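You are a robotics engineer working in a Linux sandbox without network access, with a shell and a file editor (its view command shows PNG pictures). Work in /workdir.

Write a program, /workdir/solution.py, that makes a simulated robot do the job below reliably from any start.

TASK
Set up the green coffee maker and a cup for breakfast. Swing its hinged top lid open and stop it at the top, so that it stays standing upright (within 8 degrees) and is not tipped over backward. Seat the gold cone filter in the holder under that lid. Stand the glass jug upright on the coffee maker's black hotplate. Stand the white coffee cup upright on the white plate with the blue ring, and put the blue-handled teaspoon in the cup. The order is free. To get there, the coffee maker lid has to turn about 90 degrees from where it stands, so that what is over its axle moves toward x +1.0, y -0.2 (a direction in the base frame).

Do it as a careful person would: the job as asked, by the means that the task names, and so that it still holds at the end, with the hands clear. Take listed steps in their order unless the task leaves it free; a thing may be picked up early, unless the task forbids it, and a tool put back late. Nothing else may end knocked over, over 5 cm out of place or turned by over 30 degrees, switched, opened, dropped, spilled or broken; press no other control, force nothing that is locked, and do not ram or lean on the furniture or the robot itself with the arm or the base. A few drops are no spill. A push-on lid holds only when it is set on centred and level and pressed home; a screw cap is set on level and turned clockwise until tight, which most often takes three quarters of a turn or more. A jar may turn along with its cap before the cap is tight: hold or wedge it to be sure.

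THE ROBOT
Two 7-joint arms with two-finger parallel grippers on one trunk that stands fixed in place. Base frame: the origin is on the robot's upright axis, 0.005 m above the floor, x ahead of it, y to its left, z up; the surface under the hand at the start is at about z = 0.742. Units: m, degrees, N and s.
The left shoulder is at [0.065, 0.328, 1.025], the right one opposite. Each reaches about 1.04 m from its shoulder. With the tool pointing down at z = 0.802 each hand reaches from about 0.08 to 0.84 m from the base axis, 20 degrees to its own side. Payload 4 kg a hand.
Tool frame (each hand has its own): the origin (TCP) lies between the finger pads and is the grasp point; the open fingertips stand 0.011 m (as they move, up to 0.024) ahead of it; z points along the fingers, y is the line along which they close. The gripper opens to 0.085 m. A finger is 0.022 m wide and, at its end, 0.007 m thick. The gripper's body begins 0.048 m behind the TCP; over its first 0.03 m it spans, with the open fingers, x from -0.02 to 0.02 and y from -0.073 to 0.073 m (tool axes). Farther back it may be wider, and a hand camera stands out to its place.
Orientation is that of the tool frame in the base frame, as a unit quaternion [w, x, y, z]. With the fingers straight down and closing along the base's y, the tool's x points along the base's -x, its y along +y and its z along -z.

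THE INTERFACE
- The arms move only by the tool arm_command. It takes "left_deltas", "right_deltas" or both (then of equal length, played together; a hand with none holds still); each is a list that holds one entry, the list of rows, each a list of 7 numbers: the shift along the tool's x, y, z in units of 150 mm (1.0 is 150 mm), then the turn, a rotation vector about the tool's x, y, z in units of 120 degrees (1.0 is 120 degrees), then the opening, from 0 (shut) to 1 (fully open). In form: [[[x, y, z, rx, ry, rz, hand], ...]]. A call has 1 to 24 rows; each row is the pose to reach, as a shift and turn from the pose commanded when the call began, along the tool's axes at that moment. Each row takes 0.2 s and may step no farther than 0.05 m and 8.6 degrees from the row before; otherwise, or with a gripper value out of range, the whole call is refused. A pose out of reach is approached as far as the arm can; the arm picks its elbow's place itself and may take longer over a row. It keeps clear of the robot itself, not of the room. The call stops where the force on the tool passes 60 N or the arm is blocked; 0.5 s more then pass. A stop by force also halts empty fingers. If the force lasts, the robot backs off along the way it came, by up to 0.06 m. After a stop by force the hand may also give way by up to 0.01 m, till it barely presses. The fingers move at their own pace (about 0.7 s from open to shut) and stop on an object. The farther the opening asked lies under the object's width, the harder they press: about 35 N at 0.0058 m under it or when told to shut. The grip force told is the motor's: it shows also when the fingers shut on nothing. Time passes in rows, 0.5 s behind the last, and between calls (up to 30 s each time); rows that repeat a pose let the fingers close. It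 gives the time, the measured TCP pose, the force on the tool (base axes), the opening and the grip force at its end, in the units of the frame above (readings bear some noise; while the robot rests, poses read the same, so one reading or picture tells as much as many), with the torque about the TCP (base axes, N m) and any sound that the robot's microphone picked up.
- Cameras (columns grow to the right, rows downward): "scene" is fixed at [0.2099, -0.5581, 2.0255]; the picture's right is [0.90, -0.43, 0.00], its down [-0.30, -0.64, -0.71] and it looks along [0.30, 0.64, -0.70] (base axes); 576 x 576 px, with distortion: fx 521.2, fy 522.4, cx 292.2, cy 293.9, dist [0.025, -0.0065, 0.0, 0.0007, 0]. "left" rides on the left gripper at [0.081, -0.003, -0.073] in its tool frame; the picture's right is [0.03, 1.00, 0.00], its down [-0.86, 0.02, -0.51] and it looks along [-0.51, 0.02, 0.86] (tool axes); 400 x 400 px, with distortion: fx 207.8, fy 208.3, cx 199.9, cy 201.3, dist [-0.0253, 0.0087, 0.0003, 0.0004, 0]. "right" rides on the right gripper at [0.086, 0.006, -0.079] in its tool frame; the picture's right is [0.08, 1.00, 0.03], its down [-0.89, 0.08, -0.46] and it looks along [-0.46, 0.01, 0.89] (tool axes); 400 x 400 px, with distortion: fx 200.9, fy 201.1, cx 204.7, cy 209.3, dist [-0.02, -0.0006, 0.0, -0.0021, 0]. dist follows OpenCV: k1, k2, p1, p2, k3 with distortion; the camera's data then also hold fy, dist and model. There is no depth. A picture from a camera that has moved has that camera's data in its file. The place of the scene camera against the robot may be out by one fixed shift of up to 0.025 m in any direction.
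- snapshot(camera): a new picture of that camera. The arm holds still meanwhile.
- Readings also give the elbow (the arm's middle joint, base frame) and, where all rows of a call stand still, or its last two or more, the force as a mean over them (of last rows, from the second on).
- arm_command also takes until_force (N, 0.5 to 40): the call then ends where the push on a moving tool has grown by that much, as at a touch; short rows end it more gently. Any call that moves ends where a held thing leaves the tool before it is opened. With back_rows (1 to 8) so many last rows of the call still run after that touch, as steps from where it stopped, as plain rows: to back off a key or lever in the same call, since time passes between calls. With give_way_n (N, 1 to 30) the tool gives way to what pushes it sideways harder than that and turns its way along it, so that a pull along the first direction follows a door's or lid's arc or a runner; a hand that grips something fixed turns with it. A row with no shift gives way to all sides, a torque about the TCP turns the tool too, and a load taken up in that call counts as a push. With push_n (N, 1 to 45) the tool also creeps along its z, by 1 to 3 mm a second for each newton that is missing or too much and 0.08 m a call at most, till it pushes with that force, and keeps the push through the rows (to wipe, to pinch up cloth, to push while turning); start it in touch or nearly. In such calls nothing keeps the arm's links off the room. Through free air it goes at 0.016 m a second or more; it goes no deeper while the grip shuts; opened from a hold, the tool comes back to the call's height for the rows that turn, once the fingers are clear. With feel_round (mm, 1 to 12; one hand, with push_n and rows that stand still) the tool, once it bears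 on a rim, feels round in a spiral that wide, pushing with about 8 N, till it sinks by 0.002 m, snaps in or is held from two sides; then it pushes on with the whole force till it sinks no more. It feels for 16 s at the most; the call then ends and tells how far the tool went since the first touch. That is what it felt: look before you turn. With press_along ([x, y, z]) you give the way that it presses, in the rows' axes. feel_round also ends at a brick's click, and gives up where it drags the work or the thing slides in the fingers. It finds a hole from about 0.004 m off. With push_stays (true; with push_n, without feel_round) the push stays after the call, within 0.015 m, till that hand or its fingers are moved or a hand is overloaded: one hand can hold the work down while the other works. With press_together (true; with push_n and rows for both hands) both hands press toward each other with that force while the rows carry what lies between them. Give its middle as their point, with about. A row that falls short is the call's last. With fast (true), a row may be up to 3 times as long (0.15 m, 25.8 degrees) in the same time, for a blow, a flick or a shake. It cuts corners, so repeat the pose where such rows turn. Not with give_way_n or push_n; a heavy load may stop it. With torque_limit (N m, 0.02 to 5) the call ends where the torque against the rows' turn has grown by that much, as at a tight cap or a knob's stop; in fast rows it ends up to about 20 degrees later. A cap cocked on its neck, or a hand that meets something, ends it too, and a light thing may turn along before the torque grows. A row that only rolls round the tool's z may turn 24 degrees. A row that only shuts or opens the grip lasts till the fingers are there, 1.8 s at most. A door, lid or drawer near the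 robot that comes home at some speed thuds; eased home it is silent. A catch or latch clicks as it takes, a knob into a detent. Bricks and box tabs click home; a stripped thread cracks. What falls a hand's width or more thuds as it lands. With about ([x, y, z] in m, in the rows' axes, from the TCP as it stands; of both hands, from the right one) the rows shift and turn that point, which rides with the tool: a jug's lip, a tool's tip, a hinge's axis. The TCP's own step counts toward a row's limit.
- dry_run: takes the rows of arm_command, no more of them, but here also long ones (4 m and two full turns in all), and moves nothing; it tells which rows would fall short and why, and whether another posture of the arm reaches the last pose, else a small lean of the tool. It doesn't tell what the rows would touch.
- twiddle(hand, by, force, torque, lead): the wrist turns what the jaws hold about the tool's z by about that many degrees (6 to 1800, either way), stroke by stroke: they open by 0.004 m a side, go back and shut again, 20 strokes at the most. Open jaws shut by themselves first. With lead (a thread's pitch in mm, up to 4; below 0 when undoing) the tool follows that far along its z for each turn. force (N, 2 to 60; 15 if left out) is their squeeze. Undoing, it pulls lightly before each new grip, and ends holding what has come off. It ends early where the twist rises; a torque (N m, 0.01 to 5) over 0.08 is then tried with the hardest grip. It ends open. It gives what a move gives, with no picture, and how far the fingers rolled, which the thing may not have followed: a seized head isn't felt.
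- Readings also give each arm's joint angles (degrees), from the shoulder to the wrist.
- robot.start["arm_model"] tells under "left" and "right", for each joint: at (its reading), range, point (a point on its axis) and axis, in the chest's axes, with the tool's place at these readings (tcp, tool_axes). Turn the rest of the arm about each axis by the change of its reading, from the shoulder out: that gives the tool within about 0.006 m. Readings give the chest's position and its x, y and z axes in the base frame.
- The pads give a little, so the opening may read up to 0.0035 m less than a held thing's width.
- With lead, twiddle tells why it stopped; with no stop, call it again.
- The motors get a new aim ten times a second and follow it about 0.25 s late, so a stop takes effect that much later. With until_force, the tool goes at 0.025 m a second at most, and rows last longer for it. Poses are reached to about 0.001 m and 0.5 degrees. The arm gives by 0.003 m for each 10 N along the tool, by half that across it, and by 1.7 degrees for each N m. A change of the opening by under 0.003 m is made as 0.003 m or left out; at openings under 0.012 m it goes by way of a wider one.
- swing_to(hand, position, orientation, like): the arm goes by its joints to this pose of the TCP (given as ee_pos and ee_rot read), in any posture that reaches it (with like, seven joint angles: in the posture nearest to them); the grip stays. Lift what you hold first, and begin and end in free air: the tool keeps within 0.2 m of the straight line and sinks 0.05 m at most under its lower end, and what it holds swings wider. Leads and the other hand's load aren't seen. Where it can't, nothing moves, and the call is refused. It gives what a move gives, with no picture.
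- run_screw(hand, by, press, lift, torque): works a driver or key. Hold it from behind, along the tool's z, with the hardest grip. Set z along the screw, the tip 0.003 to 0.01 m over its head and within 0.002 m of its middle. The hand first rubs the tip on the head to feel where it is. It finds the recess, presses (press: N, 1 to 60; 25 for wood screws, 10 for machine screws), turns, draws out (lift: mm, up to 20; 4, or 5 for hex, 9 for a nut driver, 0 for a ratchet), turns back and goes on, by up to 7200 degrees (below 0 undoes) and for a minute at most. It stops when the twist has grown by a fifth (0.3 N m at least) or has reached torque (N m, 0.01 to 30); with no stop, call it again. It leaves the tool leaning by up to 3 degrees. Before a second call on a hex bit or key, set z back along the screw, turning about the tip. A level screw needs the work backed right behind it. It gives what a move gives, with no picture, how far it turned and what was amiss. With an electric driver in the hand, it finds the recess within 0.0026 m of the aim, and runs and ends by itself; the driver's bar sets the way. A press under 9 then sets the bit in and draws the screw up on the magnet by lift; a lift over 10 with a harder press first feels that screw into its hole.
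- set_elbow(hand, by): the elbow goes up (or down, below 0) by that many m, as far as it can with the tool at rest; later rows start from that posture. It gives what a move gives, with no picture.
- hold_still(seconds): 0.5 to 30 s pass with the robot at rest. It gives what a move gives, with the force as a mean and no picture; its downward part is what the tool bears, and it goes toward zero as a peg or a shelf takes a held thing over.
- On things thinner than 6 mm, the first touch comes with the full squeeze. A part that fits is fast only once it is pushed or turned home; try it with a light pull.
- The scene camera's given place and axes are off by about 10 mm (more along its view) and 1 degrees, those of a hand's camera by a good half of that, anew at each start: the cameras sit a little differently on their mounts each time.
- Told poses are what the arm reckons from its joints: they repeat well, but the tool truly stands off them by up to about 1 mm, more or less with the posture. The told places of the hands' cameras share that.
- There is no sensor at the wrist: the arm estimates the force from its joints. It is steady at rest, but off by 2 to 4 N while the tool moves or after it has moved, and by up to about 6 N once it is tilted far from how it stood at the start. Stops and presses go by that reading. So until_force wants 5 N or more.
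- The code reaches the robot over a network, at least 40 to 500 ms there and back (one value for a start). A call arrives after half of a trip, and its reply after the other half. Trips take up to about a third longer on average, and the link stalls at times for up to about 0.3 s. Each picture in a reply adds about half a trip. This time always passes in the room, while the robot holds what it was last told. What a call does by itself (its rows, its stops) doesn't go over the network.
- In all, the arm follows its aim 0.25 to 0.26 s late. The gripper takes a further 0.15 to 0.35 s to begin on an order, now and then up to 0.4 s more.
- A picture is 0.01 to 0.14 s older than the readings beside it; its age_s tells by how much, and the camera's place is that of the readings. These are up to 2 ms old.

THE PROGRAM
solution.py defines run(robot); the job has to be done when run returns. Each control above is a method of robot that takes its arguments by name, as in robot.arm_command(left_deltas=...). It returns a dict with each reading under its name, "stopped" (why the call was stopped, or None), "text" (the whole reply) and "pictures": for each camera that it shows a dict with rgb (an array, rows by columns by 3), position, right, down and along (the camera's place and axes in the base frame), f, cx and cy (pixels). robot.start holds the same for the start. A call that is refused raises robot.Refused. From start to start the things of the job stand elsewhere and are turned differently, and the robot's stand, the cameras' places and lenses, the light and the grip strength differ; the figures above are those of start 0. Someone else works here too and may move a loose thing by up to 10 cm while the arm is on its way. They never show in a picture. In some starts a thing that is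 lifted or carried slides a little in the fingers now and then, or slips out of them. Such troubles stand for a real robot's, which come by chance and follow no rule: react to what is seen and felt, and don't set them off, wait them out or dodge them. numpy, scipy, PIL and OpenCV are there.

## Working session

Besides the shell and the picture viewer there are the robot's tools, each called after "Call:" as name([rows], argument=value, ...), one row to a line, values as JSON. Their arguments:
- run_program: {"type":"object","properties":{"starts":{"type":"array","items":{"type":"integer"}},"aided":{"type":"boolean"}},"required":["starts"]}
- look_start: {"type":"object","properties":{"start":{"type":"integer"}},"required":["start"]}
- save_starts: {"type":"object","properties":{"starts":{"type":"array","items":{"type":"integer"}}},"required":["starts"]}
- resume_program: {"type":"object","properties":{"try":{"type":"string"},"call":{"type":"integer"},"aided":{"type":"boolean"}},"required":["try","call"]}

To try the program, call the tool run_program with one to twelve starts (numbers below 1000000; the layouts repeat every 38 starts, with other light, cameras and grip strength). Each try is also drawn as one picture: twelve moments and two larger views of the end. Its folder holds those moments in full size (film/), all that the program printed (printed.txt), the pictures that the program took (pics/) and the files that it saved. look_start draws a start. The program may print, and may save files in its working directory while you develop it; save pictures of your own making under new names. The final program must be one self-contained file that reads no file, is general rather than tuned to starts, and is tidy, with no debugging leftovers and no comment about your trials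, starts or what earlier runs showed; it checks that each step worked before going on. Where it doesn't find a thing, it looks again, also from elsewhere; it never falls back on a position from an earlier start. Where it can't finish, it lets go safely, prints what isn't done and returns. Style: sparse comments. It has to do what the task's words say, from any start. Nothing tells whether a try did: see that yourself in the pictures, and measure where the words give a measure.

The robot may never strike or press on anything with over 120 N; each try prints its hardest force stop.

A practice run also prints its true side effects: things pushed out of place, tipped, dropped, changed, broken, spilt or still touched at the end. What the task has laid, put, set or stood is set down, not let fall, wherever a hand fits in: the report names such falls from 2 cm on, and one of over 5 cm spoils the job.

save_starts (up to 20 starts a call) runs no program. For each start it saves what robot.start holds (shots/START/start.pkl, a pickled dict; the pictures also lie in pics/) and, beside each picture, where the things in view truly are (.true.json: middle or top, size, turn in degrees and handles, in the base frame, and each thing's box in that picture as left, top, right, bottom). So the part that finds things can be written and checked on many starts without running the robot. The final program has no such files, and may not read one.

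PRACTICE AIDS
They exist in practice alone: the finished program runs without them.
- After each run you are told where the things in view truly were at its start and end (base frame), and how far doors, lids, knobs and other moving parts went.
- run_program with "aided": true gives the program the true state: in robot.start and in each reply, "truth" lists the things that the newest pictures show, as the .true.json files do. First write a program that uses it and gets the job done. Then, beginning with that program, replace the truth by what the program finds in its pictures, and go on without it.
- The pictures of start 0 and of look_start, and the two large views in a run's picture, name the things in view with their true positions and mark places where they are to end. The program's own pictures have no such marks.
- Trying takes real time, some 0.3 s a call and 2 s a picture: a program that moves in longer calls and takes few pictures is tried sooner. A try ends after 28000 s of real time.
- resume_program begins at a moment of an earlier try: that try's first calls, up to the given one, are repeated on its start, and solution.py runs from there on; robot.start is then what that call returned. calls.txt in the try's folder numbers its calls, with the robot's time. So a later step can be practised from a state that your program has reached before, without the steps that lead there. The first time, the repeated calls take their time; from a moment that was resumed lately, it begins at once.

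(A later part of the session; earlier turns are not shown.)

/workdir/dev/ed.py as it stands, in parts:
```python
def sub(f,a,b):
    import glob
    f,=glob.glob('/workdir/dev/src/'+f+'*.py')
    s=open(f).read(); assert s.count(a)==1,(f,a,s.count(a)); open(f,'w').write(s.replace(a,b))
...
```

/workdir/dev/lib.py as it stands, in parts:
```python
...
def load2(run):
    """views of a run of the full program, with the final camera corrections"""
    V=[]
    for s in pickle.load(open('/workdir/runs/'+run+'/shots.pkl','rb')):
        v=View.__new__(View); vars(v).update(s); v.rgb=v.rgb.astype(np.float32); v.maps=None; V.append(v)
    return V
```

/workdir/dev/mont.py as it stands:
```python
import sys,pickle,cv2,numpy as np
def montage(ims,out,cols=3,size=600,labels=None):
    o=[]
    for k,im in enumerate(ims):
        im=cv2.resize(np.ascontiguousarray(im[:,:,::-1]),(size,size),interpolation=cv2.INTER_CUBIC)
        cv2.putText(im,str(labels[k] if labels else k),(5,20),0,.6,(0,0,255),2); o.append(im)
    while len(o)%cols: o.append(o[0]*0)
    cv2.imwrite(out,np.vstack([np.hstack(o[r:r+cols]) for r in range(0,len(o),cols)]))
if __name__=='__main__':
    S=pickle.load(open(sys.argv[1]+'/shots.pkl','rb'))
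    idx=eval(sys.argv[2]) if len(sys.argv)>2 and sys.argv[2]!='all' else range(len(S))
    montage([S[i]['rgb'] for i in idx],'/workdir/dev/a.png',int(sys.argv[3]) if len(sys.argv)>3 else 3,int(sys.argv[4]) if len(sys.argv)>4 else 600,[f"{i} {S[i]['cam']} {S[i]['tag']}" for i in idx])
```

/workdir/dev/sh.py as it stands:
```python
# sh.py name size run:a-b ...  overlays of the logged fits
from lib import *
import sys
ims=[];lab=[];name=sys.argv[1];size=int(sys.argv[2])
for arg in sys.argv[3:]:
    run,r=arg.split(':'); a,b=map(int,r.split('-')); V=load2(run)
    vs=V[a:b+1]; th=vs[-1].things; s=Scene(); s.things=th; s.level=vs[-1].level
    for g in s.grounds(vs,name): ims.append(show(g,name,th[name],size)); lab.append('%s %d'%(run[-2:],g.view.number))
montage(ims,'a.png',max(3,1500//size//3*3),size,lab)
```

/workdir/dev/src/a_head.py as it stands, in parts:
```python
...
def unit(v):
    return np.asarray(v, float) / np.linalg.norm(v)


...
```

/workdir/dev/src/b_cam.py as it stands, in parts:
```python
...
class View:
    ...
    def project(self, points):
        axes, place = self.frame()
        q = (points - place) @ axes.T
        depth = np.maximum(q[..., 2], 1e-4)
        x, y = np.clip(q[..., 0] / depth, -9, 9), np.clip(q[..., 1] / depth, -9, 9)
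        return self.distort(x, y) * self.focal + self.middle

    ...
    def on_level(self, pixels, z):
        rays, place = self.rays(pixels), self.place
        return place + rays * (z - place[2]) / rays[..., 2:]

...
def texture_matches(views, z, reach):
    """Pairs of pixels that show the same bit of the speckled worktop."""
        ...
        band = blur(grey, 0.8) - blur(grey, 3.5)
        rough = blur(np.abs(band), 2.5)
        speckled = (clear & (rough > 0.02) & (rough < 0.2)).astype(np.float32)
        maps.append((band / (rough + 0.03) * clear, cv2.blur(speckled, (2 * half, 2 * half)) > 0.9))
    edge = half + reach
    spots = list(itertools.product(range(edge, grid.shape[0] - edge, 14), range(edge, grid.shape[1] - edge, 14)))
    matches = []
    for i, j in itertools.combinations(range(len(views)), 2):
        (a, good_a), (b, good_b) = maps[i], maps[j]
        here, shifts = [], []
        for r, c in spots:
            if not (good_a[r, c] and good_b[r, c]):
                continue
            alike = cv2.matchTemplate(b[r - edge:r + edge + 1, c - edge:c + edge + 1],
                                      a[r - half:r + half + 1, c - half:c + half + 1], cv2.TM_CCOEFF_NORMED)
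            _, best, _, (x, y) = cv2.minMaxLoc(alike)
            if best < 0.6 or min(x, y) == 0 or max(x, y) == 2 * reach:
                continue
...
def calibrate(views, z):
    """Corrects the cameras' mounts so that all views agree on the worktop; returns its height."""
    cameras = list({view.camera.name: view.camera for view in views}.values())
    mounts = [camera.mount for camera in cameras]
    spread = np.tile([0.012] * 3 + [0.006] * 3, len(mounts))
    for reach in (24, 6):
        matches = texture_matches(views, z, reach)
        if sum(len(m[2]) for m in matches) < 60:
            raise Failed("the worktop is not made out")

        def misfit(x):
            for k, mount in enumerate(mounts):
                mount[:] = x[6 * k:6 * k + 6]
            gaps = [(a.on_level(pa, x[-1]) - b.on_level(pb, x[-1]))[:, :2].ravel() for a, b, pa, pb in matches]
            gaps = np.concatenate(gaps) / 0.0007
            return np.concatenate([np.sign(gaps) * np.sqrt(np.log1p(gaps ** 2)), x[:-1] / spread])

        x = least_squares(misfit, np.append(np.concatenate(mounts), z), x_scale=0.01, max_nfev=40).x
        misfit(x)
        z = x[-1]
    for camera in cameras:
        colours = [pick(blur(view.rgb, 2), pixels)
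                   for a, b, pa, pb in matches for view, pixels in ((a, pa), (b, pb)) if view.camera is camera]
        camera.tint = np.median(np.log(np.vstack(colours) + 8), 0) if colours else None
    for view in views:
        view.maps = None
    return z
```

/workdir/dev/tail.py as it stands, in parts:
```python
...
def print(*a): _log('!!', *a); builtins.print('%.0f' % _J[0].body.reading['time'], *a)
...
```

```bash
cd /workdir/dev; cat src/e1_looks.py src/e2_find.py
```

```text
# ---------------------------------------------------------------- looks of the things
# A look is a list of convex pieces: (corners, paint, paint from behind, layer). Pieces of layer 0
# hide what is behind them; those of other layers lie flat and are painted first, in their order.

AIR, GREEN, GOLD, WHITE, BLUE, DARK, SHADE, WELL, STEEL, PINK, HOLE = range(11)
BALL = np.array([unit(v) for v in itertools.product((-1, -0.4, 0.4, 1), repeat=3) if max(map(abs, v)) == 1])


def circle(radius, z, count=32):
    return heading(np.arange(count) * 360 / count) * radius + UP * z


def piece(corners, paint, layer=0):
    return np.vstack(corners), paint, paint, layer


def lathe(profile, outside, inside):
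    rings = [circle(r, z, 24) for r, z in profile]
    return [(np.array([low[k - 1], low[k], high[k], high[k - 1]]), outside, inside, 0)
            for low, high in zip(rings, rings[1:]) for k in range(24)]


def tube(points, radius, paint):
    return [piece([a + BALL * radius, b + BALL * radius], paint) for a, b in zip(points, points[1:])]


def block(low, high, rounding):
    spans = [np.linspace(a + rounding, b - rounding, int((b - a) / 0.04) + 2) for a, b in zip(low, high)]
    corners = itertools.product(*[(span[0], span[-1]) for span in spans])
    return [list(itertools.product(*spans))] + [corner + BALL * rounding for corner in corners]


def side_view(points):
    return np.insert(np.array(points, float), 1, 0, axis=1)


def look(*pieces):
    corners, outside, inside, layers = zip(*pieces)
    counts = [len(c) for c in corners]
    return Thing(corners=np.vstack(corners), ends=np.cumsum(counts), owner=np.repeat(np.arange(len(pieces)), counts),
                 middles=np.array([c.mean(0) for c in corners]), outside=outside, inside=inside, layers=np.array(layers))


JUG_HANDLE = side_view([(0.061, 0.125), (0.075, 0.129), (0.089, 0.123), (0.097, 0.106),
                        (0.098, 0.085), (0.097, 0.065), (0.097, 0.046)])
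CUP_HANDLE = side_view([(0.037, 0.046), (0.044, 0.047), (0.051, 0.046), (0.058, 0.036), (0.053, 0.022), (0.033, 0.017)])
FILTER_HANDLE = side_view([(-0.057, 0.09), (-0.043, 0.098), (-0.03, 0.1055), (-0.018, 0.1055),
                           (0.018, 0.1055), (0.03, 0.1055), (0.043, 0.098), (0.057, 0.09)])
LOOKS = {
    "maker": look(piece(block((-0.076, -0.08, 0.002), (0.18, 0.08, 0.029), 0.011), GREEN, 1),
                  piece([circle(0.055, 0.032)], DARK, 2),
                  piece(block((0.07, -0.075, 0.02), (0.162, 0.075, HOLDER_TOP), 0.008), GREEN),
                  *lathe([(0.062, 0.19), (0.073, 0.253), (0.082, HOLDER_TOP)], GREEN, GREEN)),
    "lid": look(piece([circle(0.083, z) - HINGE - [0.003, 0, 0] for z in (0.307, 0.318)]
                      + block((-0.18, -0.079, -0.004), (-0.004, 0.079, 0.009), 0.006), GREEN),
                piece(block((-0.28, -0.025, -0.004), (-0.26, 0.025, 0.004), 0.002), GREEN)),
    "jug": look(*lathe([(0.05, 0.11), (0.052, 0.1365), (0.049, 0.1365)], GREEN, GREEN), *tube(JUG_HANDLE, 0.012, GREEN)),
    "filter": look(*lathe([(0, 0), (0.025, 0), (0.05, 0.07), (0.057, 0.091)], GOLD, GOLD),
                   *lathe([(0.062, 0.086), (0.0625, 0.0895), (0.057, 0.091)], DARK, DARK),
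                   *tube(FILTER_HANDLE, 0.0037, DARK)),
    "cup": look(*lathe([(0, 0.005), (0.0156, 0.005)], WHITE, WELL), *lathe([(0.0156, 0.005), (0.018, 0)], WHITE, SHADE),
                *lathe([(0.018, 0), (0.0275, 0.016), (0.031, 0.03), (0.035, 0.056), (0.0305, 0.057)], WHITE, SHADE),
                *tube(CUP_HANDLE, 0.0042, WHITE)),
    "plate": look(piece([circle(0.092, 0.0205), circle(0.092, 0.0185), circle(0.05, 0)], WHITE, 1),
                  piece([circle(0.086, 0.019)], BLUE, 2), piece([circle(0.0795, 0.0178)], WHITE, 3)),
    "spoon": look(piece(block((-0.069, -0.0065, 0.0005), (-0.001, 0.0065, 0.006), 0.002), BLUE),
                  piece(block((0, -0.0033, 0.002), (0.028, 0.0033, 0.005), 0.001), STEEL),
                  piece([circle(1, 0.008) * [0.0215, 0.0147, 1] + [0.047, 0, 0], circle(0.007, 0) + [0.048, 0, 0]], STEEL)),
    "roll": look(piece([circle(0.052, 0), circle(0.052, 0.215)], WHITE)),
    "bottle": look(piece([circle(0.033, 0), circle(0.033, 0.11), circle(0.01, 0.192)], BLUE)),
}


def sketch(view, name, thing, origin, zoom, shape):
    """The number (from 1) of the piece seen at each pixel, and the pieces' paints and distances."""
    model, (p, R) = LOOKS[name], thing.pose
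    pixels = (view.project(p + thing.size * model.corners @ R.T) - origin) * zoom
    distances = view.depth(p + thing.size * model.middles @ R.T)
    outlines = np.split(np.round(pixels * 8).astype(np.int32), model.ends[:-1])
    numbers, paints = np.zeros(shape, np.uint8), np.zeros(len(outlines) + 1, np.uint8)
    for k in np.lexsort((-distances, model.layers, model.layers == 0)):
        if distances[k] > 0.03:
            cv2.fillConvexPoly(numbers, cv2.convexHull(outlines[k]), int(k + 1), shift=3)
            paints[k + 1] = model.outside[k] if cv2.contourArea(outlines[k][:4], True) < 0 else model.inside[k]
    return numbers, paints, np.append(9.0, np.where(model.layers, 9.0, distances))


# ---------------------------------------------------------------- finding the things
# Each freedom of a fit is a column of likely shifts, turns and growth in the thing's frame.

SPREADS = np.diag([0.004] * 3 + [0.08] * 3 + [0.02])
LEVEL, SIZED, FREE, HINGED = (SPREADS[:, k] for k in ([0, 1, 5], [0, 1, 6], range(6), [4]))


def sliding(grip):
    """The freedoms of a thing between the fingers: mainly it swivels about the line between them."""
    p, R = grip
    return np.column_stack([0.08 * np.array([*np.cross(p, R[:, 1]), *R[:, 1], 0]), 0.05 * FREE])


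def ramp(x, low, high):
    return np.clip((x - low) / (high - low), 0, 1)


def paint_maps(view):
    """For each paint, how much of each pixel it covers; the map of AIR holds the shading."""
    if view.maps is None:
        r, g, b = cv2.split((np.log(blur(view.rgb, 0.7) + 8) - view.camera.tint).astype(np.float32))
        light, warm, lime = (r + g + b) / 3, r - b, g - (r + b) / 2

        def cover(colour, least):
            amount = np.maximum(colour, 0) * np.exp(light)
            return amount / np.maximum(cv2.dilate(amount, np.ones((5, 5))), least * np.exp(light))

        green = ramp(lime - 0.22 * warm, 0.02, 0.07) * ramp(warm, 0.95, 0.7)
        gold = ramp(warm, 0.3, 0.7) * ramp(lime, 0.03, 0.1) * (1 - green)
        pale = ramp(warm, 0.02, 0.13) * ramp(warm, 0.8, 0.55) * (1 - green)
        view.maps = {AIR: 2 * light + 3 * lime, SHADE: -light, WELL: -3 * light,
                     GREEN: cover(green * (lime - 0.15 * warm), 0.1), GOLD: cover(gold * (warm - 0.2), 0.6),
                     WHITE: pale * ramp(light, 0, 0.8), STEEL: pale * ramp(light, -0.4, 0.2),
                     DARK: pale * ramp(light, 0.3, -0.2), HOLE: ramp(warm, 0.1, 0.3) * ramp(light, 0.4, -0.1) * (1 - green),
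                     BLUE: ramp(warm, -0.05, -0.3), PINK: ramp(lime, -0.1, -0.25) * ramp(warm, 0.1, 0.3)}
    return view.maps


def backdrop(view, things):
    """Paint and distance of the known things at each pixel."""
    painted, distance = np.zeros_like(view.clear), np.full(view.clear.shape, 9.0, np.float32)
    for name, thing in things.items():
        numbers, paints, distances = sketch(view, name, thing, 0, 1, painted.shape)
        nearer = (numbers > 0) & (distances[numbers] <= distance)
        painted[nearer], distance[nearer] = paints[numbers[nearer]], distances[numbers[nearer]]
    return Thing(view=view, painted=painted, distance=cv2.erode(distance * view.clear, np.ones((5, 5)), borderValue=0))


def outline(ground, name, thing):
    """Visible edge points of a thing: pixels, outward normals, depths and the paints on both sides."""
    view, model = ground.view, LOOKS[name]
    corners = thing.pose[0] + thing.size * model.corners @ thing.pose[1].T
    pixels, last = view.project(corners), np.array(view.clear.shape[::-1]) - 1
    low, high = np.clip(pixels.min(0), 0, last) - 4, np.clip(pixels.max(0), 0, last) + 4
    zoom = float(np.clip(300 / (high - low).max(), 1.5, 5))
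    numbers, paints, _ = sketch(view, name, thing, low, zoom, ((high - low) * zoom).astype(int)[::-1])
    spots, tangents = [np.zeros((0, 2), int)], [np.zeros((0, 2))]
    for paint in set(paints) - {AIR}:
        for line in cv2.findContours((paints[numbers] == paint).astype(np.uint8), cv2.RETR_LIST, cv2.CHAIN_APPROX_NONE)[0]:
            if len(line) > 8 * zoom:
                spots.append(line[::int(2.5 * zoom), 0])
                tangents.append((np.roll(line, -5, 0) - np.roll(line, 5, 0))[::int(2.5 * zoom), 0])
    spots, normals = np.vstack(spots), np.vstack(tangents)[:, ::-1] * [-1, 1]
    normals /= np.linalg.norm(normals, axis=1, keepdims=True) + 1e-9
    own = pick(numbers, spots)
    inner, outer = paints[own], paints[pick(numbers, spots + 2.5 * normals)]
    spots = spots / zoom + low
    nearest = cKDTree(np.column_stack([pixels, 1e4 * model.owner])).query(np.column_stack([spots, 1e4 * (own - 1.0)]))[1]
    depths = view.depth(corners)[nearest]
    keep = (outer < inner) & (depths > 0.04) & (pick(ground.distance, spots) > depths)
    outer = np.where(outer == AIR, pick(ground.painted, spots + 2 * normals), outer)
    keep &= (inner != WHITE) | (outer != WHITE)
    return [part[keep] for part in (spots, normals, depths, inner, outer)]


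def edge_matches(ground, name, thing, reach):
    """Rows of: how far off the picture's edge lies, how distinct it is, and how each freedom moves the outline."""
    view, (p, R) = ground.view, thing.pose
    spots, normals, depths, inner, outer = outline(ground, name, thing)
    if len(spots) < 6:
        return np.zeros((0, 9))
    play = 0.8 + 0.001 * view.focal[0] / np.median(depths)
    steps = np.arange(-int(2 * reach * play) - 8, int(2 * reach * play) + 9) / 2
    lines = (spots[:, None] + normals[:, None] * steps[:, None]).astype(np.float32)
    drops = np.zeros((len(spots), len(steps) - 4))
    for paint, image in paint_maps(view).items():
        profile = cv2.remap(image, lines, None, cv2.INTER_LINEAR, borderMode=cv2.BORDER_REPLICATE)
        drop = profile[:, :-4] - profile[:, 4:]
        if paint == AIR:
            drops += np.tanh(np.abs(drop)) * 0.7 * (inner == outer)[:, None]
        else:
            drops += drop * (1.0 * (inner == paint) - (outer == paint))[:, None]
    drops = drops[:, 6:-6] - np.clip(np.minimum(drops[:, :-12], drops[:, 12:]), 0, None)
    rows, steps = np.arange(len(spots)), steps[8:-8]
    crests = drops[:, 1:-1] * (drops[:, 1:-1] >= np.maximum(drops[:, :-2], drops[:, 2:]))
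    best = (crests / (1 + (steps[1:-1] / (reach * play)) ** 2)).argmax(1) + 1
    offsets = steps[best] + np.clip(peak_offset(*(drops[rows, best + k] for k in (-1, 0, 1))), -1, 1) / 2
    arms = view.place + view.rays(spots) * depths[:, None] - p
    motions = [*R.T, *(np.cross(axis, arms) for axis in R.T), arms]
    unmoved = view.project(p + arms)
    slopes = [((view.project(p + arms + 1e-4 * motion) - unmoved) * normals).sum(1) / 1e-4 for motion in motions]
    return np.column_stack([offsets / play, ramp(crests[rows, best - 1], 0.08, 0.3), np.transpose(slopes) / play])


def fit(name, thing, grounds, freedoms, reaches=(4, 3, 2)):
    """The thing moved onto the pictures' edges; its support is the share of its outline that they bear out."""
    thing, gone = Thing(pose=thing.pose, size=thing.size), np.zeros(freedoms.shape[1])
    for reach in (*reaches, 2):
        rows = np.vstack([edge_matches(ground, name, thing, reach) for ground in grounds])
        offsets, distinct, slopes, step = rows[:, 0], rows[:, 1], rows[:, 2:] @ freedoms, 0 * gone
        for scale in (reach, reach / 2, reach / 3, reach / 4):
            weighted = slopes.T * distinct / (1 + ((offsets - slopes @ step) / scale) ** 2)
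            step = np.linalg.solve(weighted @ slopes + np.eye(len(step)), weighted @ offsets - gone)
        gone, change = gone + step, freedoms @ step
        thing.pose = compose(thing.pose, (change[:3], cv2.Rodrigues(change[3:6])[0]))
        thing.size *= 1 + change[6]
    thing.seen = len(rows)  # DEV
    thing.support = (distinct * ramp(np.abs(offsets - slopes @ step), 1.2, 0.6)).sum() / (len(rows) + 10)
    return thing


def marks(points, paint, weight):
    return [(np.array(point, float), paint, weight / len(points)) for point in points]


# Points of each thing with the paint that they show (or, weighted below zero, do not show).
MARKS = {
    "maker": marks([(u, v, z) for u, z in ((-0.065, 0.02), (0.17, 0.02), (0.17, 0.3)) for v in (-0.07, 0.07)], GREEN, 0.4)
    + marks([*circle(0.068, 0.03, 8), *circle(0.055, 0.195, 8), *circle(0.074, 0.3, 8)], GREEN, 0.6)
    + marks(circle(0.047, 0.03, 8), GREEN, -0.4),
    "plate": marks([*circle(0.07, 0.018, 16), *circle(0.04, 0.01, 6)], WHITE, 1)
    + marks(circle(0.105, 0.02, 16), WHITE, -0.7),
    "jug": marks([*circle(0.05, 0.116, 16), *circle(0.05, 0.13, 16)], GREEN, 1)
    + marks(circle(0.025, 0.123, 6), GREEN, -0.3),
    "filter": marks([*circle(0.045, 0.075, 12), *circle(0.02, 0.008, 6)], GOLD, 1),
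    "cup": marks([*circle(0.028, 0.052, 10), *circle(0.02, 0.015, 6)], STEEL, 0.5)
    + marks(circle(0.031, 0.054, 10), WHITE, 0.5)
    + marks([*circle(0.046, 0.05, 12), *circle(0.04, 0.005, 12)], STEEL, -0.6),
    "spoon": marks(side_view([(x, 0.005) for x in np.linspace(-0.063, -0.005, 8)]), BLUE, 0.75)
    + marks(side_view([(0.038, 0.005), (0.048, 0.005), (0.058, 0.005)]), STEEL, 0.25)
    + marks([(x, y, 0.005) for x in (-0.055, -0.035, -0.015) for y in (-0.016, 0.016)], BLUE, -0.6),
    "roll": marks(circle(0.037, 0.215, 10), WHITE, 0.5) + marks(circle(0.008, 0.215, 4), HOLE, 0.5),
    "bottle": marks([(0, 0, 0.185)], PINK, 1),
}
# Of round things: points on what sticks out, the paint that tells it, and the corners (radius, height) they rest on.
ROUND = {
    "jug": (JUG_HANDLE[1:], GREEN, 1, [(0.052, 0), (0.062, 0.03), (0.05, 0.136)]),
    "filter": (FILTER_HANDLE[1:-1], GOLD, -1, [(0.026, 0), (0.061, 0.088), (0.02, 0.108)]),
    "cup": (CUP_HANDLE[1:-1], WHITE, 1, [(0.019, 0), (0.0315, 0.028), (0.034, 0.057)]),
}
STEP = 0.005


def covered(ground, paint):
    """Where a known thing shows this paint or one like it."""
    alike = (WHITE, SHADE, STEEL) if paint in (WHITE, STEEL) else paint
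    return cv2.dilate(np.isin(ground.painted, alike).astype(np.float32), np.ones((3, 3)))


def likely_places(name, size, grounds, grid, allowed, stances):
    """The best-scoring place for each stance (height, axes), best first."""
    weights = []
    for ground in grounds:
        hidden = cv2.dilate((ground.painted != AIR).astype(np.float32), np.ones((3, 3)))
        weights.append({paint: 1 - hidden * np.maximum(covered(ground, paint), 1 - paint_maps(ground.view)[paint])
                        for paint in {mark[1] for mark in MARKS[name]}})

    @functools.cache
    def evidence(paint, storey):
        total = np.zeros((*grid.shape[:2], 2))
        for ground, weight in zip(grounds, weights):
            image = np.dstack([paint_maps(ground.view)[paint] * weight[paint], weight[paint]]).astype(np.float32)
            seen, clear = ground.view.sample(grid + UP * storey * STEP, image)
            total += seen * clear[..., None]
        return np.pad(total[..., 0] / (total[..., 1] + 0.5), 60)

    found = []
    for height, R in stances:
        score = np.zeros(grid.shape[:2])
        for point, paint, weight in MARKS[name]:
            column, row, storey = np.round((size * R @ point + UP * height) / STEP).astype(int) + [60, 60, 0]
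            score += weight * evidence(paint, storey)[row:row + grid.shape[0], column:column + grid.shape[1]]
        _, best, _, (column, row) = cv2.minMaxLoc(score * allowed)
        found.append(Thing(pose=(grid[row, column] + UP * height, R), size=size, score=best))
    return sorted(found, key=lambda thing: -thing.score)


def spun(name, thing, grounds):
    """A round thing turned about its axis to where the pictures show its handle."""
    points, paint, sign, _ = ROUND[name]
    turns = np.array([thing.pose[1] @ turn(UP, angle) for angle in range(0, 360, 2)])
    places = thing.pose[0] + thing.size * np.einsum("aij,kj->aki", turns, points)
    ridge, side = np.zeros(len(turns)), 7 if name == "filter" else 9
    for ground in grounds:
        view = ground.view
        seen = view.sample(places, ground.distance)[0] > view.depth(places)
        seen &= view.sample(places, covered(ground, paint))[0] == 0
        shown = sign * view.sample(places, paint_maps(view)[paint])[0]
        beside = np.maximum(np.roll(shown, side, 0), np.roll(shown, -side, 0))
        ridge += ((np.maximum(shown - beside, 0) + 0.3 * (shown - shown.mean(0))) * seen).sum(1)
    return Thing(pose=(thing.pose[0], turns[ridge.argmax()]), size=thing.size)


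def stances_of(name, size, tilts):
    if name in ("maker", "spoon"):
        return [(0.0, turn(UP, yaw)) for yaw in (range(-40, 41, 4) if name == "maker" else range(0, 360, 6))]
    stances = [(0.0, np.eye(3))]
    for tilt in tilts:
        height = size * max(r * np.sin(np.radians(tilt)) - z * np.cos(np.radians(tilt)) for r, z in ROUND[name][3])
        stances += [(height, turn(UP, azimuth) @ turn([0, 1, 0], tilt)) for azimuth in range(0, 360, 15)]
    return stances


def search(name, size, grounds, grid, allowed, tilts):
    """Fits at the likeliest places, standing upright or tipped by one of the tilts."""
    candidates = []
    for place in likely_places(name, size, grounds, grid, allowed, stances_of(name, size, tilts)):
        if len(candidates) < 5 and all(differs(place.pose, other.pose, 0.02, 25) for other in candidates):
            candidates.append(place)
    if name in ("roll", "bottle"):
        return [Thing(**vars(candidates[0]), support=candidates[0].score)]
    found = []
    for place in candidates:
        if place.score > 0.7 * candidates[0].score or not found:
            freedoms = SIZED if name == "plate" else FREE if tilts else LEVEL
            thing = fit(name, spun(name, place, grounds) if name in ROUND else place, grounds, freedoms, (6, 4, 3))
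            found.append(fit(name, spun(name, thing, grounds), grounds, freedoms) if name in ROUND else thing)
            found[-1].score = place.score
    return found
```

View /workdir/runs/020_start108/film.png

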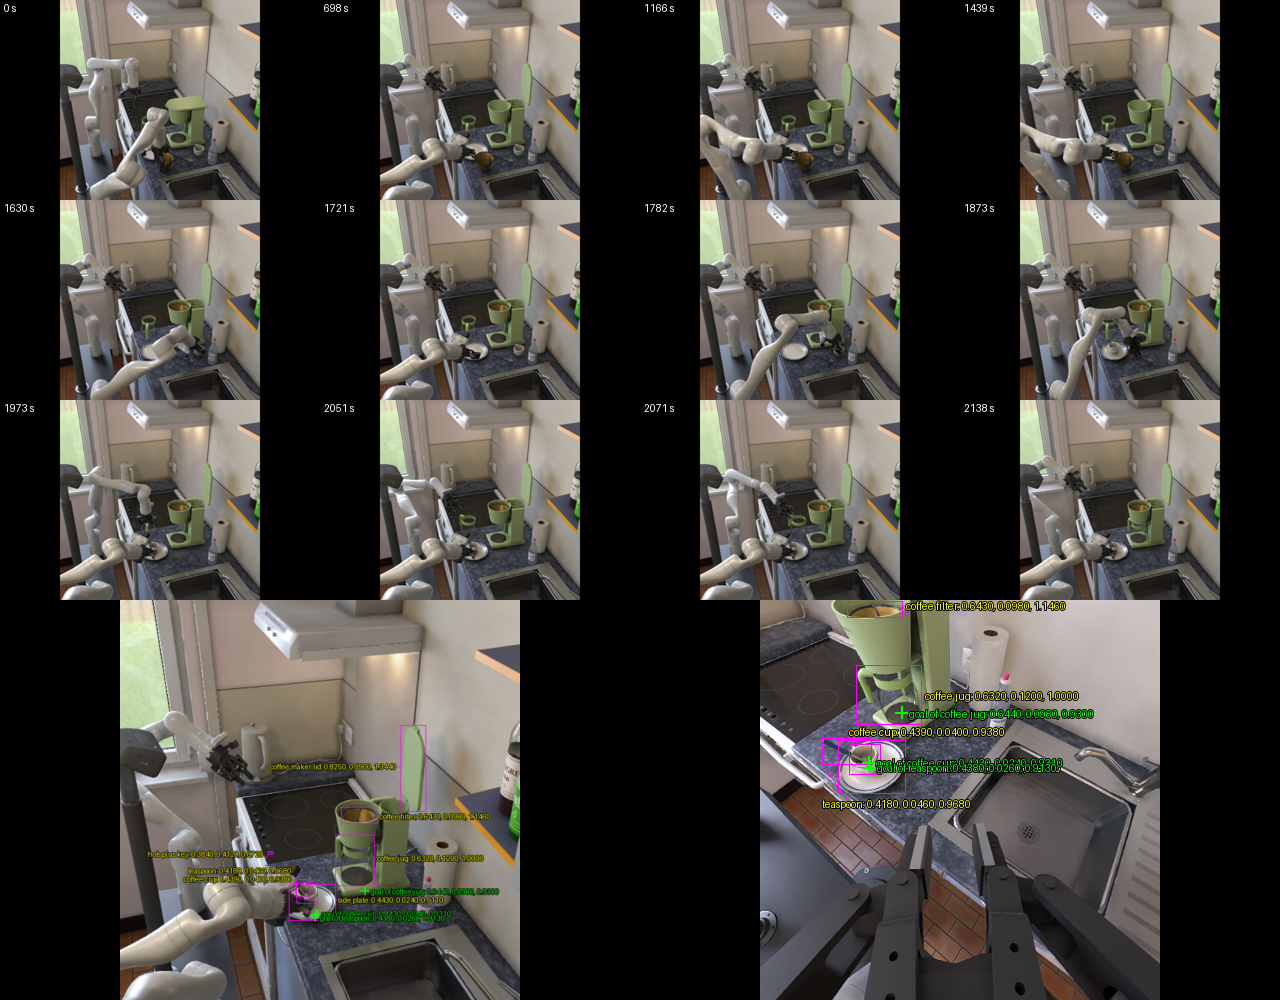

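```bash
cd /workdir/dev; export OMP_NUM_THREADS=1 OPENBLAS_NUM_THREADS=1; cat tail.py | head -80; cat > t18.py <<'E'
from lib import *
import sys
for run in sys.argv[1:]:
    V=load2(run)
    cams={v.camera.name:v.camera for v in V}
    print(run,{k:(np.round(np.degrees(c.mount[:3]),2).tolist(),np.round(c.mount[3:]*1e3,1).tolist()) for k,c in cams.items()},round(V[-1].level,4))
E
python t18.py 020_start108 020_start107 020_start106 020_start105; cat src/f_body.py | head -110
```

```text
# ---- development logging
import pickle, builtins, time, traceback
_LOG = open('log.txt', 'w'); _SHOTS = []; _TRUTH = {}; _J = []
_NM = {'jug': 'coffee jug', 'filter': 'coffee filter', 'cup': 'coffee cup', 'spoon': 'teaspoon', 'plate': 'side plate'}
def _log(*a): builtins.print('%6.1f' % (_J[0].body.reading['time'] if _J else 0), *a, file=_LOG, flush=True)
def print(*a): _log('!!', *a); builtins.print('%.0f' % _J[0].body.reading['time'], *a)
def _wrap(cls, name, after):
    old = getattr(cls, name)
    def new(s, *a, **k):
        T = time.process_time(); r = old(s, *a, **k); after(s, r, time.process_time() - T, *a, **k); return r
    setattr(cls, name, new)
_view = Body.view
def _newview(s, camera, reply=None):
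    reply = reply or s.robot.snapshot(camera=camera); v = _view(s, camera, reply)
    for t in reply.get('truth') or []:
        o = _TRUTH.get(t['name']); j = _J[0]
        if o and t['name'] in _NM.values() and (np.linalg.norm(np.subtract(o['centre'], t['centre'])) > .003 or abs(o['tilt'] - t['tilt']) > 1): _log('   TRUE', t['name'], t['centre'], t['yaw'], t['tilt'], t['foot_top_z'][0])
        _TRUTH[t['name']] = t
    v.number = len(_SHOTS)
    _SHOTS.append(dict(vars(v), rgb=v.rgb.astype(np.uint8), cam=camera, truth=dict(_TRUTH), tag='%.0f' % s.reading['time'], hands={h: (s.pose(h), s.width(h)) for h in HANDS}))
    return v
Body.view = _newview
def _err(n, t):
    if n == 'maker' and 'coffee maker hotplate' in _TRUTH: return '%.0f' % (1000 * np.linalg.norm(t.pose[0] + UP * .03 - _TRUTH['coffee maker hotplate']['top']))
    if _NM.get(n) not in _TRUTH: return ''
    c = {'jug': (.0245, 0, .07), 'filter': (0, 0, .054), 'cup': (.0145, 0, .0285), 'spoon': (0, 0, .004), 'plate': (0, 0, .011)}[n]
    return '%.0f' % (1000 * np.linalg.norm(t.pose[0] + t.size * t.pose[1] @ c - _TRUTH[_NM[n]]['centre']))
def _upd(s, r, T, views, names):
    _SHOTS[views[-1].number]['things'] = {k: Thing(**vars(t)) for k, t in s.things.items()}; _SHOTS[views[-1].number]['level'] = s.level
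    _log('see', '%d-%d' % (views[0].number, views[-1].number), ' '.join('%s%s %.2f e%s%s' % (n[:3], '?' * (n in s.unsure), s.last[n].support, _err(n, s.things[n]), ' t%.0f' % tilt_of(s.things[n].pose) if tilt_of(s.things[n].pose) > .1 else '') if n in s.things else n + ' NONE %.2f' % s.last[n].support for n in names), '%.1fs' % T)
_wrap(Scene, 'update', _upd)
_wrap(Scene, 'update_lid', lambda s, r, T, v: _log('lid', round(s.lid_angle, 1), 'sup %.2f' % s.last['lid'].support, 'true', _TRUTH.get('coffee maker lid', {}).get('now'), '%.1fs' % T))
_wrap(Planner, 'carry', lambda s, r, T, n, *a: _log('plan', n, r and (r.hand, round(r.route.cost, 1), np.degrees(r.posture).round().tolist()), '%.1fs' % T))
def _snd(b): return [v for k, v in b.reading.items() if ('sound' in k or 'heard' in k) and v] or ''
_wrap(Body, 'move', lambda b, r, T, h, poses, *a, **k: _log(' move', h[0], np.round(b.pose(h)[0], 4).tolist(), 'off %.1f' % (1000 * np.linalg.norm(b.pose(h)[0] - poses[-1][0])), 'F', b.reading[h + '_ft_force'], 'w', b.width(h), k.get('until_force', ''), (r or '')[:90].split('):')[-1][:40], _snd(b)))
_wrap(Body, 'grip', lambda b, r, T, h, o: _log(' grip', h[0], o, r, _snd(b)))
_wrap(Body, 'swing', lambda b, r, T, h, g: (not r or np.abs(b.joints(h) - g).max() > .3) and _log(' swing', h[0], r, np.degrees(b.joints(h) - g).round(), b.reading['stopped']))
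_wrap(Job, '__init__', lambda s, *a: _J.append(s))
_fit = fit
def fit(name, thing, grounds, freedoms, reaches=(4, 3, 2)):
    r = _fit(name, thing, grounds, freedoms, reaches)
    if reaches[0] == 8: _log('held', name, 'sup %.2f' % r.support, 'mm %.1f deg %.1f' % (1000 * np.linalg.norm(r.pose[0] - thing.pose[0]), np.degrees(angle_between(r.pose[1], thing.pose[1]))), 'e', _err(name, thing), '>', _err(name, r))
    return r
_run = run
_SW = []
class _Spy:
    def __init__(s, r): s._r = r
    def __getattr__(s, k): return getattr(s._r, k)
    def swing_to(s, **k):
        before = _J[0].body.reading; keep = lambda r: {a: b for a, b in r.items() if a not in ('pictures', 'truth', 'arm_model')}
        try: r = s._r.swing_to(**k)
        except Exception as e: _SW.append((keep(before), k, str(e))); raise
        _SW.append((keep(before), k, keep(r))); return r
def run(robot):
    try: _run(_Spy(robot))
    finally: pickle.dump(_SHOTS, open('shots.pkl', 'wb')); pickle.dump(_SW, open('swings.pkl', 'wb'))
020_start108 {'left': ([0.5, 0.1, -0.67], [-3.8, -2.1, -5.5]), 'right': ([-0.55, 0.11, 0.23], [-1.7, 5.8, 0.1]), 'scene': ([0.16, 0.01, -0.02], [0.0, 0.3, 0.2])} 0.9001
020_start107 {'left': ([0.17, 0.17, -0.05], [4.9, 4.4, -3.4]), 'right': ([0.34, -0.53, -0.26], [0.9, 1.3, -0.6]), 'scene': ([-0.08, 0.51, -0.99], [6.1, -17.9, -7.6])} 0.899
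020_start106 {'left': ([0.08, -0.24, 0.22], [1.7, -1.6, 11.9]), 'right': ([-0.49, 0.38, -0.11], [-0.0, -8.2, 16.0]), 'scene': ([0.23, 0.18, -0.41], [12.1, -20.4, -23.9])} 0.902
020_start105 {'left': ([0.26, -0.25, -0.55], [-5.1, 9.9, 15.5]), 'right': ([0.3, -0.26, 0.19], [-7.8, 0.7, 2.0]), 'scene': ([0.82, 0.15, 0.63], [-9.3, -1.1, -22.4])} 0.9013


# ---------------------------------------------------------------- moving the robot

class Body:
    def __init__(self, robot):
        self.robot, self.reading = robot, robot.start
        chest = np.array(robot.start["chest position"])
        self.arms = {h: Arm(robot.start["arm_model"][h], chest, robot.start["chest axes"]) for h in HANDS}
        self.opening = {h: self.width(h) for h in HANDS}
        self.cameras = {name: Thing(name=name, mount=np.zeros(6), tint=None) for name in CAMERAS}

    def pose(self, hand):
        w, x, y, z = self.reading[hand + "_ee_rot"]
        return np.array(self.reading[hand + "_ee_pos"], float), Rot.from_quat([x, y, z, w]).as_matrix()

    def joints(self, hand):
        return np.radians(self.reading[hand + "_joint angles"])

    def width(self, hand):
        return float(self.reading[hand + "_grip_width"])

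    def balls(self, hand, q=None):
        pose, joints, _ = self.arms[hand].forward(self.joints(hand) if q is None else q)
        return np.vstack([placed(hand_balls(self.width(hand)), pose), link_balls(joints)])

    def view(self, camera, reply=None):
        view = View((reply or self.robot.snapshot(camera=camera))["pictures"][camera], self.cameras[camera])
        for hand in HANDS:
            if hand == camera:
                view.hide_fingers(self.pose(hand), self.width(hand))
            else:
                view.hide_balls(self.balls(hand))
        return view

    def send(self, hand, steps, **guard):
        opening = float(np.clip(self.opening[hand] / FULL_OPEN, 0, 1))
        rows = [[*map(float, step), opening] for step in steps]
        self.reading = self.robot.arm_command(**{hand + "_deltas": [rows]}, **guard)
        return self.reading["stopped"]

    def move(self, hand, poses, step=0.03, degrees=7, **guard):
        """Straight through the poses; returns why it stopped short, or None."""
        path = between(self.pose(hand), poses, step, degrees)
        for first in range(0, len(path), 24):
            p0, R0 = self.pose(hand)
            if first and np.linalg.norm(p0 - path[first - 1][0]) > 0.012:
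                return "fell short"
            steps = [[*(R0.T @ (p - p0) / 0.15), *(np.degrees(rotvec(R0.T @ R)) / 120)] for p, R in path[first:first + 24]]
            stopped = self.send(hand, steps, **guard)
            if stopped:
                return stopped
        return "fell short" if np.linalg.norm(self.pose(hand)[0] - path[-1][0]) > 0.012 else None

    def grip(self, hand, opening):
        self.opening[hand] = opening
        self.send(hand, np.zeros((4, 6)))
        return self.width(hand)

    def swing(self, hand, goal):
        """By the joints to a posture, in pieces short enough to keep to the checked way."""
        start = self.joints(hand)
        count = int(np.abs(goal - start).max() / 0.9) + 1
        for k in range(count):
            postures = [start + (goal - start) * (k + t) / count for t in (0.25, 0.5, 0.75, 1)]
            stopped = self.swing_piece(hand, postures)
            if stopped or (k < count - 1 and np.abs(self.joints(hand) - postures[-1]).max() > 0.7):
                return False
        return True

    def swing_piece(self, hand, postures):
        """swing_to keeps to a posture only if its elbow is over the tool, so others are reached by rows."""
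        poses = [self.arms[hand].forward(q)[0] for q in postures]
        if self.arms[hand].has_elbow_up(postures[-1]):
            x, y, z, w = Rot.from_matrix(poses[-1][1]).as_quat().tolist()
            with contextlib.suppress(self.robot.Refused):
                self.reading = self.robot.swing_to(hand=hand, position=poses[-1][0].tolist(), orientation=[w, x, y, z],
                                                   like=np.degrees(postures[-1]).tolist())
                return self.reading["stopped"]
        print('ROWS', hand, self.arms[hand].has_elbow_up(postures[-1]), np.degrees(self.joints(hand)).round(), np.degrees(postures[-1]).round())  # DEV
        return self.move(hand, poses, 0.04, 8)


class Planner:
    """Checks ways against the arm's limits and everything known to be in the room."""

    def __init__(self, body, scene):
        self.body, self.scene, self.things = body, scene, scene.things
        self.random, self.failures = np.random.default_rng(0), collections.Counter()

    def whim(self, name):
        """A cost that leads to other plans once the same step has failed repeatedly."""
        return self.random.uniform(0, max(self.failures[name] - 1, 0) * 1.5)

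    def solids(self, hand, skip=()):
        other = HANDS[hand == "left"]
        found = [cloud(self.body.balls(other)[PADS:] + [0, 0, 0, 0.03]),
                 box(ORIGIN, (-0.1, -0.06, 0), (0.03, 0.06, 2)), box(ORIGIN, (-0.15, -0.13, 1.43), (0.11, 0.13, 2))]
        for name, thing in self.things.items():
            if name not in skip:
                found += [solid for part, solid in solids_of(name, thing).items() if (name, part) not in skip]
        return found

    def hand_room(self, hand, poses, width, solids):
        balls = np.array([placed(hand_balls(width), pose) for pose in poses])
        trunk = cone((self.body.arms[hand].points[1], np.eye(3)), -0.3, 0.07, 0.085, 0.085)
        above = balls[..., 2] - balls[..., 3] - self.scene.level
        return -1 if above.min() < -0.002 else min(above[:, PADS:].min(), clearance(balls.reshape(-1, 4), solids + [trunk]))

    def passes(self, hand, q, poses, solids, margin):
```

```bash
cd /workdir/dev; export OMP_NUM_THREADS=1 OPENBLAS_NUM_THREADS=1; cat > t19.py <<'E'
from lib import *
import sys
for run in sys.argv[1:]:
    V=load2(run)[:14]
    print([v.cam for v in V])
    for reach in (6,24,36,48):
        m=texture_matches(V,0.9001,reach)
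        out=[]
        for a,b,pa,pb in m:
            if 'scene' in (a.cam,b.cam) and a.cam!=b.cam:
                d=(a.on_level(pa,.9)-b.on_level(pb,.9))[:,:2]*(1 if a.cam=='scene' else -1)
                out.append((a.number,b.number,len(pa),np.round(np.median(d,0)*1e3).tolist()))
        print(reach,sum(len(x[2]) for x in m),out[:12])
E
python t19.py 020_start108; python sh.py filter 400 020_start108:9-13 020_start108:14-16
```

```text
['left', 'right', 'scene', 'left', 'right', 'scene', 'left', 'right', 'scene', 'left', 'left', 'right', 'right', 'right']
6 3552 []
24 2966 []
36 3545 [(0, 2, 5, [2.0, 65.0]), (0, 5, 5, [2.0, 65.0]), (0, 8, 5, [2.0, 65.0]), (1, 2, 7, [0.0, 58.0]), (1, 5, 18, [-0.0, 59.0]), (1, 8, 21, [-0.0, 60.0]), (2, 3, 18, [2.0, 63.0]), (2, 4, 40, [3.0, 65.0]), (2, 6, 21, [2.0, 64.0]), (2, 7, 42, [3.0, 66.0]), (2, 9, 19, [3.0, 64.0]), (2, 10, 19, [2.0, 64.0])]
48 3403 [(0, 2, 7, [2.0, 69.0]), (0, 5, 7, [2.0, 69.0]), (0, 8, 7, [2.0, 69.0]), (1, 2, 5, [0.0, 57.0]), (1, 5, 17, [0.0, 59.0]), (1, 8, 20, [-0.0, 59.0]), (2, 3, 16, [2.0, 64.0]), (2, 4, 43, [3.0, 65.0]), (2, 6, 18, [3.0, 64.0]), (2, 7, 48, [3.0, 66.0]), (2, 9, 18, [3.0, 65.0]), (2, 10, 18, [2.0, 64.0])]
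```

View /workdir/dev/a.png

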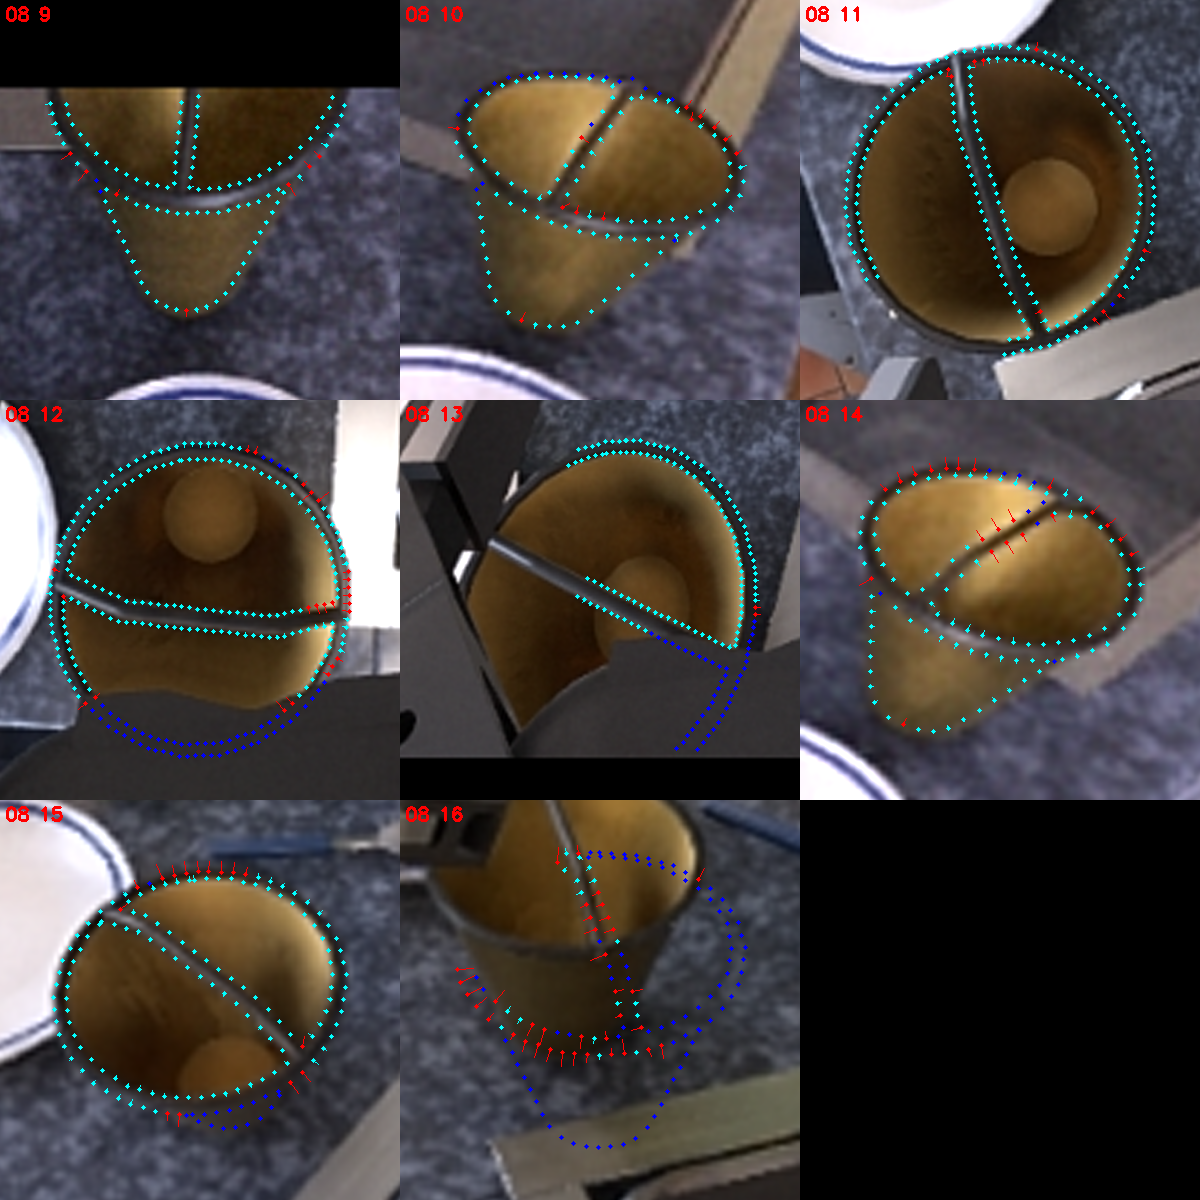

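```bash
cd /workdir/dev; export OMP_NUM_THREADS=1 OPENBLAS_NUM_THREADS=1; cp -r src src_020; cat ed.py; python - <<'E'
from ed import *
sub('b_',"for reach in (24, 6):","for reach in (60, 6):")
sub('b_',"""        (a, good_a), (b, good_b) = maps[i], maps[j]
""","""        if np.linalg.norm(views[i].told_place - views[j].told_place) < 0.005:
            continue
        (a, good_a), (b, good_b) = maps[i], maps[j]
""")
E
cat > t20.py <<'E'
# recalibrate from scratch, with an extra scene camera error
from lib import *
import sys,time
rng=np.random.default_rng(int(sys.argv[1])); extra=float(sys.argv[2])
for run in sys.argv[3:]:
    A=load2(run); n=[i for i,v in enumerate(A) if 'things' in vars(v) and 'plate' in v.things][0]+1
    V=A[:n]; cams={v.camera.name:v.camera for v in V}
    pts=np.array([[.45,0,.9],[.7,.1,.9],[.7,-.2,.9],[.65,.1,1.2]])
    sc=[v for v in V if v.cam=='scene']; ref=[(v,v.project(pts)) for v in (sc[0],V[3],V[4])]
    old={k:c.mount.copy() for k,c in cams.items()}
    for c in cams.values(): c.mount[:]=0; c.tint=None
    d=unit(rng.normal(size=3)*[1,1,.3])*np.radians(extra)
    for v in sc: v.told_axes=cv2.Rodrigues(d)[0]@v.told_axes
    off=np.linalg.norm(sc[0].on_level(ref[0][1][:3],.9)-pts[:3],axis=1).max()
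    T=time.time(); z=calibrate(V[:6],.9); T1=time.time()-T; e1=[round(float(np.abs(v.project(pts)-p).max()),1) for v,p in ref]; z1=z
    z=calibrate(V,z)
    print(run,n,'off %.0f'%(off*1e3),'px',e1,[round(float(np.abs(v.project(pts)-p).max()),1) for v,p in ref],'dz %.1f %.1f'%(1e3*(z1-A[n-1].level),1e3*(z-A[n-1].level)),[c.tint is not None for c in cams.values()],'%.1f %.1f'%(T1,time.time()-T-T1),flush=True)
E
(python t20.py 0 0 020_start{108,107,106,105,104,103,102,101,100,99} > o1.txt 2>&1 &  python t20.py 1 2.2 020_start{107,106,105,104,103,102,101,100,99} 019_start9{0,1} > o2.txt 2>&1; wait); cat o1.txt o2.txt
```

```text
def sub(f,a,b):
    import glob
    f,=glob.glob('/workdir/dev/src/'+f+'*.py')
    s=open(f).read(); assert s.count(a)==1,(f,a,s.count(a)); open(f,'w').write(s.replace(a,b))
def cut(f,a,b,new):
    import glob
    f,=glob.glob('/workdir/dev/src/'+f+'*.py')
    s=open(f).read(); assert s.count(a)==1,(f,a,s.count(a)); i=s.index(a); j=s.index(b,i+1) if b else len(s); open(f,'w').write(s[:i]+new+s[j:])
020_start108 14 off 10 px [20.4, 1.4, 1.6] [19.9, 0.0, 0.0] dz -2.4 -0.1 [True, True, True] 2.2 11.1
020_start107 11 off 24 px [0.4, 0.3, 1.1] [0.0, 0.0, 0.0] dz 1.1 -0.0 [True, True, True] 2.5 6.9
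020_start106 11 off 12 px [0.2, 0.2, 0.1] [0.0, 0.0, 0.0] dz 0.1 0.0 [True, True, True] 1.6 5.0
020_start105 11 off 33 px [0.9, 1.8, 1.2] [0.0, 0.0, 0.0] dz -2.3 0.0 [True, True, True] 1.9 6.3
020_start104 11 off 31 px [0.5, 1.1, 1.1] [0.0, 0.0, 0.0] dz 2.2 0.0 [True, True, True] 1.8 6.1
020_start103 11 off 10 px [0.4, 0.7, 0.6] [0.0, 0.0, 0.0] dz -0.6 -0.0 [True, True, True] 2.2 8.5
020_start102 11 off 55 px [1.4, 2.4, 2.2] [0.0, 0.0, 0.0] dz -3.2 0.0 [True, True, True] 1.7 6.3
020_start101 11 off 24 px [1.5, 2.4, 1.6] [0.0, 0.0, 0.0] dz -2.8 0.0 [True, True, True] 2.0 7.6
020_start100 11 off 29 px [0.5, 1.3, 1.1] [0.0, 0.0, 0.0] dz -1.6 -0.0 [True, True, True] 1.9 6.1
020_start99 11 off 23 px [0.4, 0.7, 1.1] [0.0, 0.0, 0.0] dz 1.4 -0.0 [True, True, True] 2.0 7.9
020_start107 11 off 54 px [0.4, 0.4, 1.2] [0.0, 0.0, 0.0] dz 1.2 -0.0 [True, True, True] 2.4 7.3
020_start106 11 off 73 px [0.3, 0.3, 0.2] [0.0, 0.0, 0.0] dz 0.3 0.0 [True, True, True] 1.7 5.1
020_start105 11 off 85 px [1.0, 2.0, 1.3] [0.0, 0.0, 0.0] dz -2.5 0.0 [True, True, True] 2.0 6.1
020_start104 11 off 99 px [0.4, 0.9, 1.0] [0.0, 0.0, 0.0] dz 2.0 0.0 [True, True, True] 1.9 5.9
020_start103 11 off 68 px [0.4, 0.6, 0.5] [0.0, 0.0, 0.0] dz -0.5 -0.0 [True, True, True] 2.8 9.0
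020_start102 11 off 117 px [1.4, 2.6, 2.4] [0.0, 0.0, 0.0] dz -3.5 0.0 [True, True, True] 1.7 7.1
020_start101 11 off 41 px [1.7, 2.3, 1.6] [0.0, 0.0, 0.0] dz -2.7 0.0 [True, True, True] 1.9 7.4
020_start100 11 off 78 px [0.5, 1.5, 1.3] [0.0, 0.0, 0.0] dz -1.8 0.0 [True, True, True] 1.9 5.8
020_start99 11 off 53 px [0.4, 0.7, 1.1] [0.0, 0.0, 0.0] dz 1.4 -0.0 [True, True, True] 2.6 8.1
019_start90 11 off 68 px [1.3, 2.0, 1.9] [0.0, 0.0, 0.0] dz -2.6 -0.0 [True, True, True] 1.8 5.2
019_start91 11 off 78 px [2.0, 5.7, 6.5] [0.0, 0.0, 0.0] dz -8.9 -0.0 [True, True, True] 2.5 7.3
```

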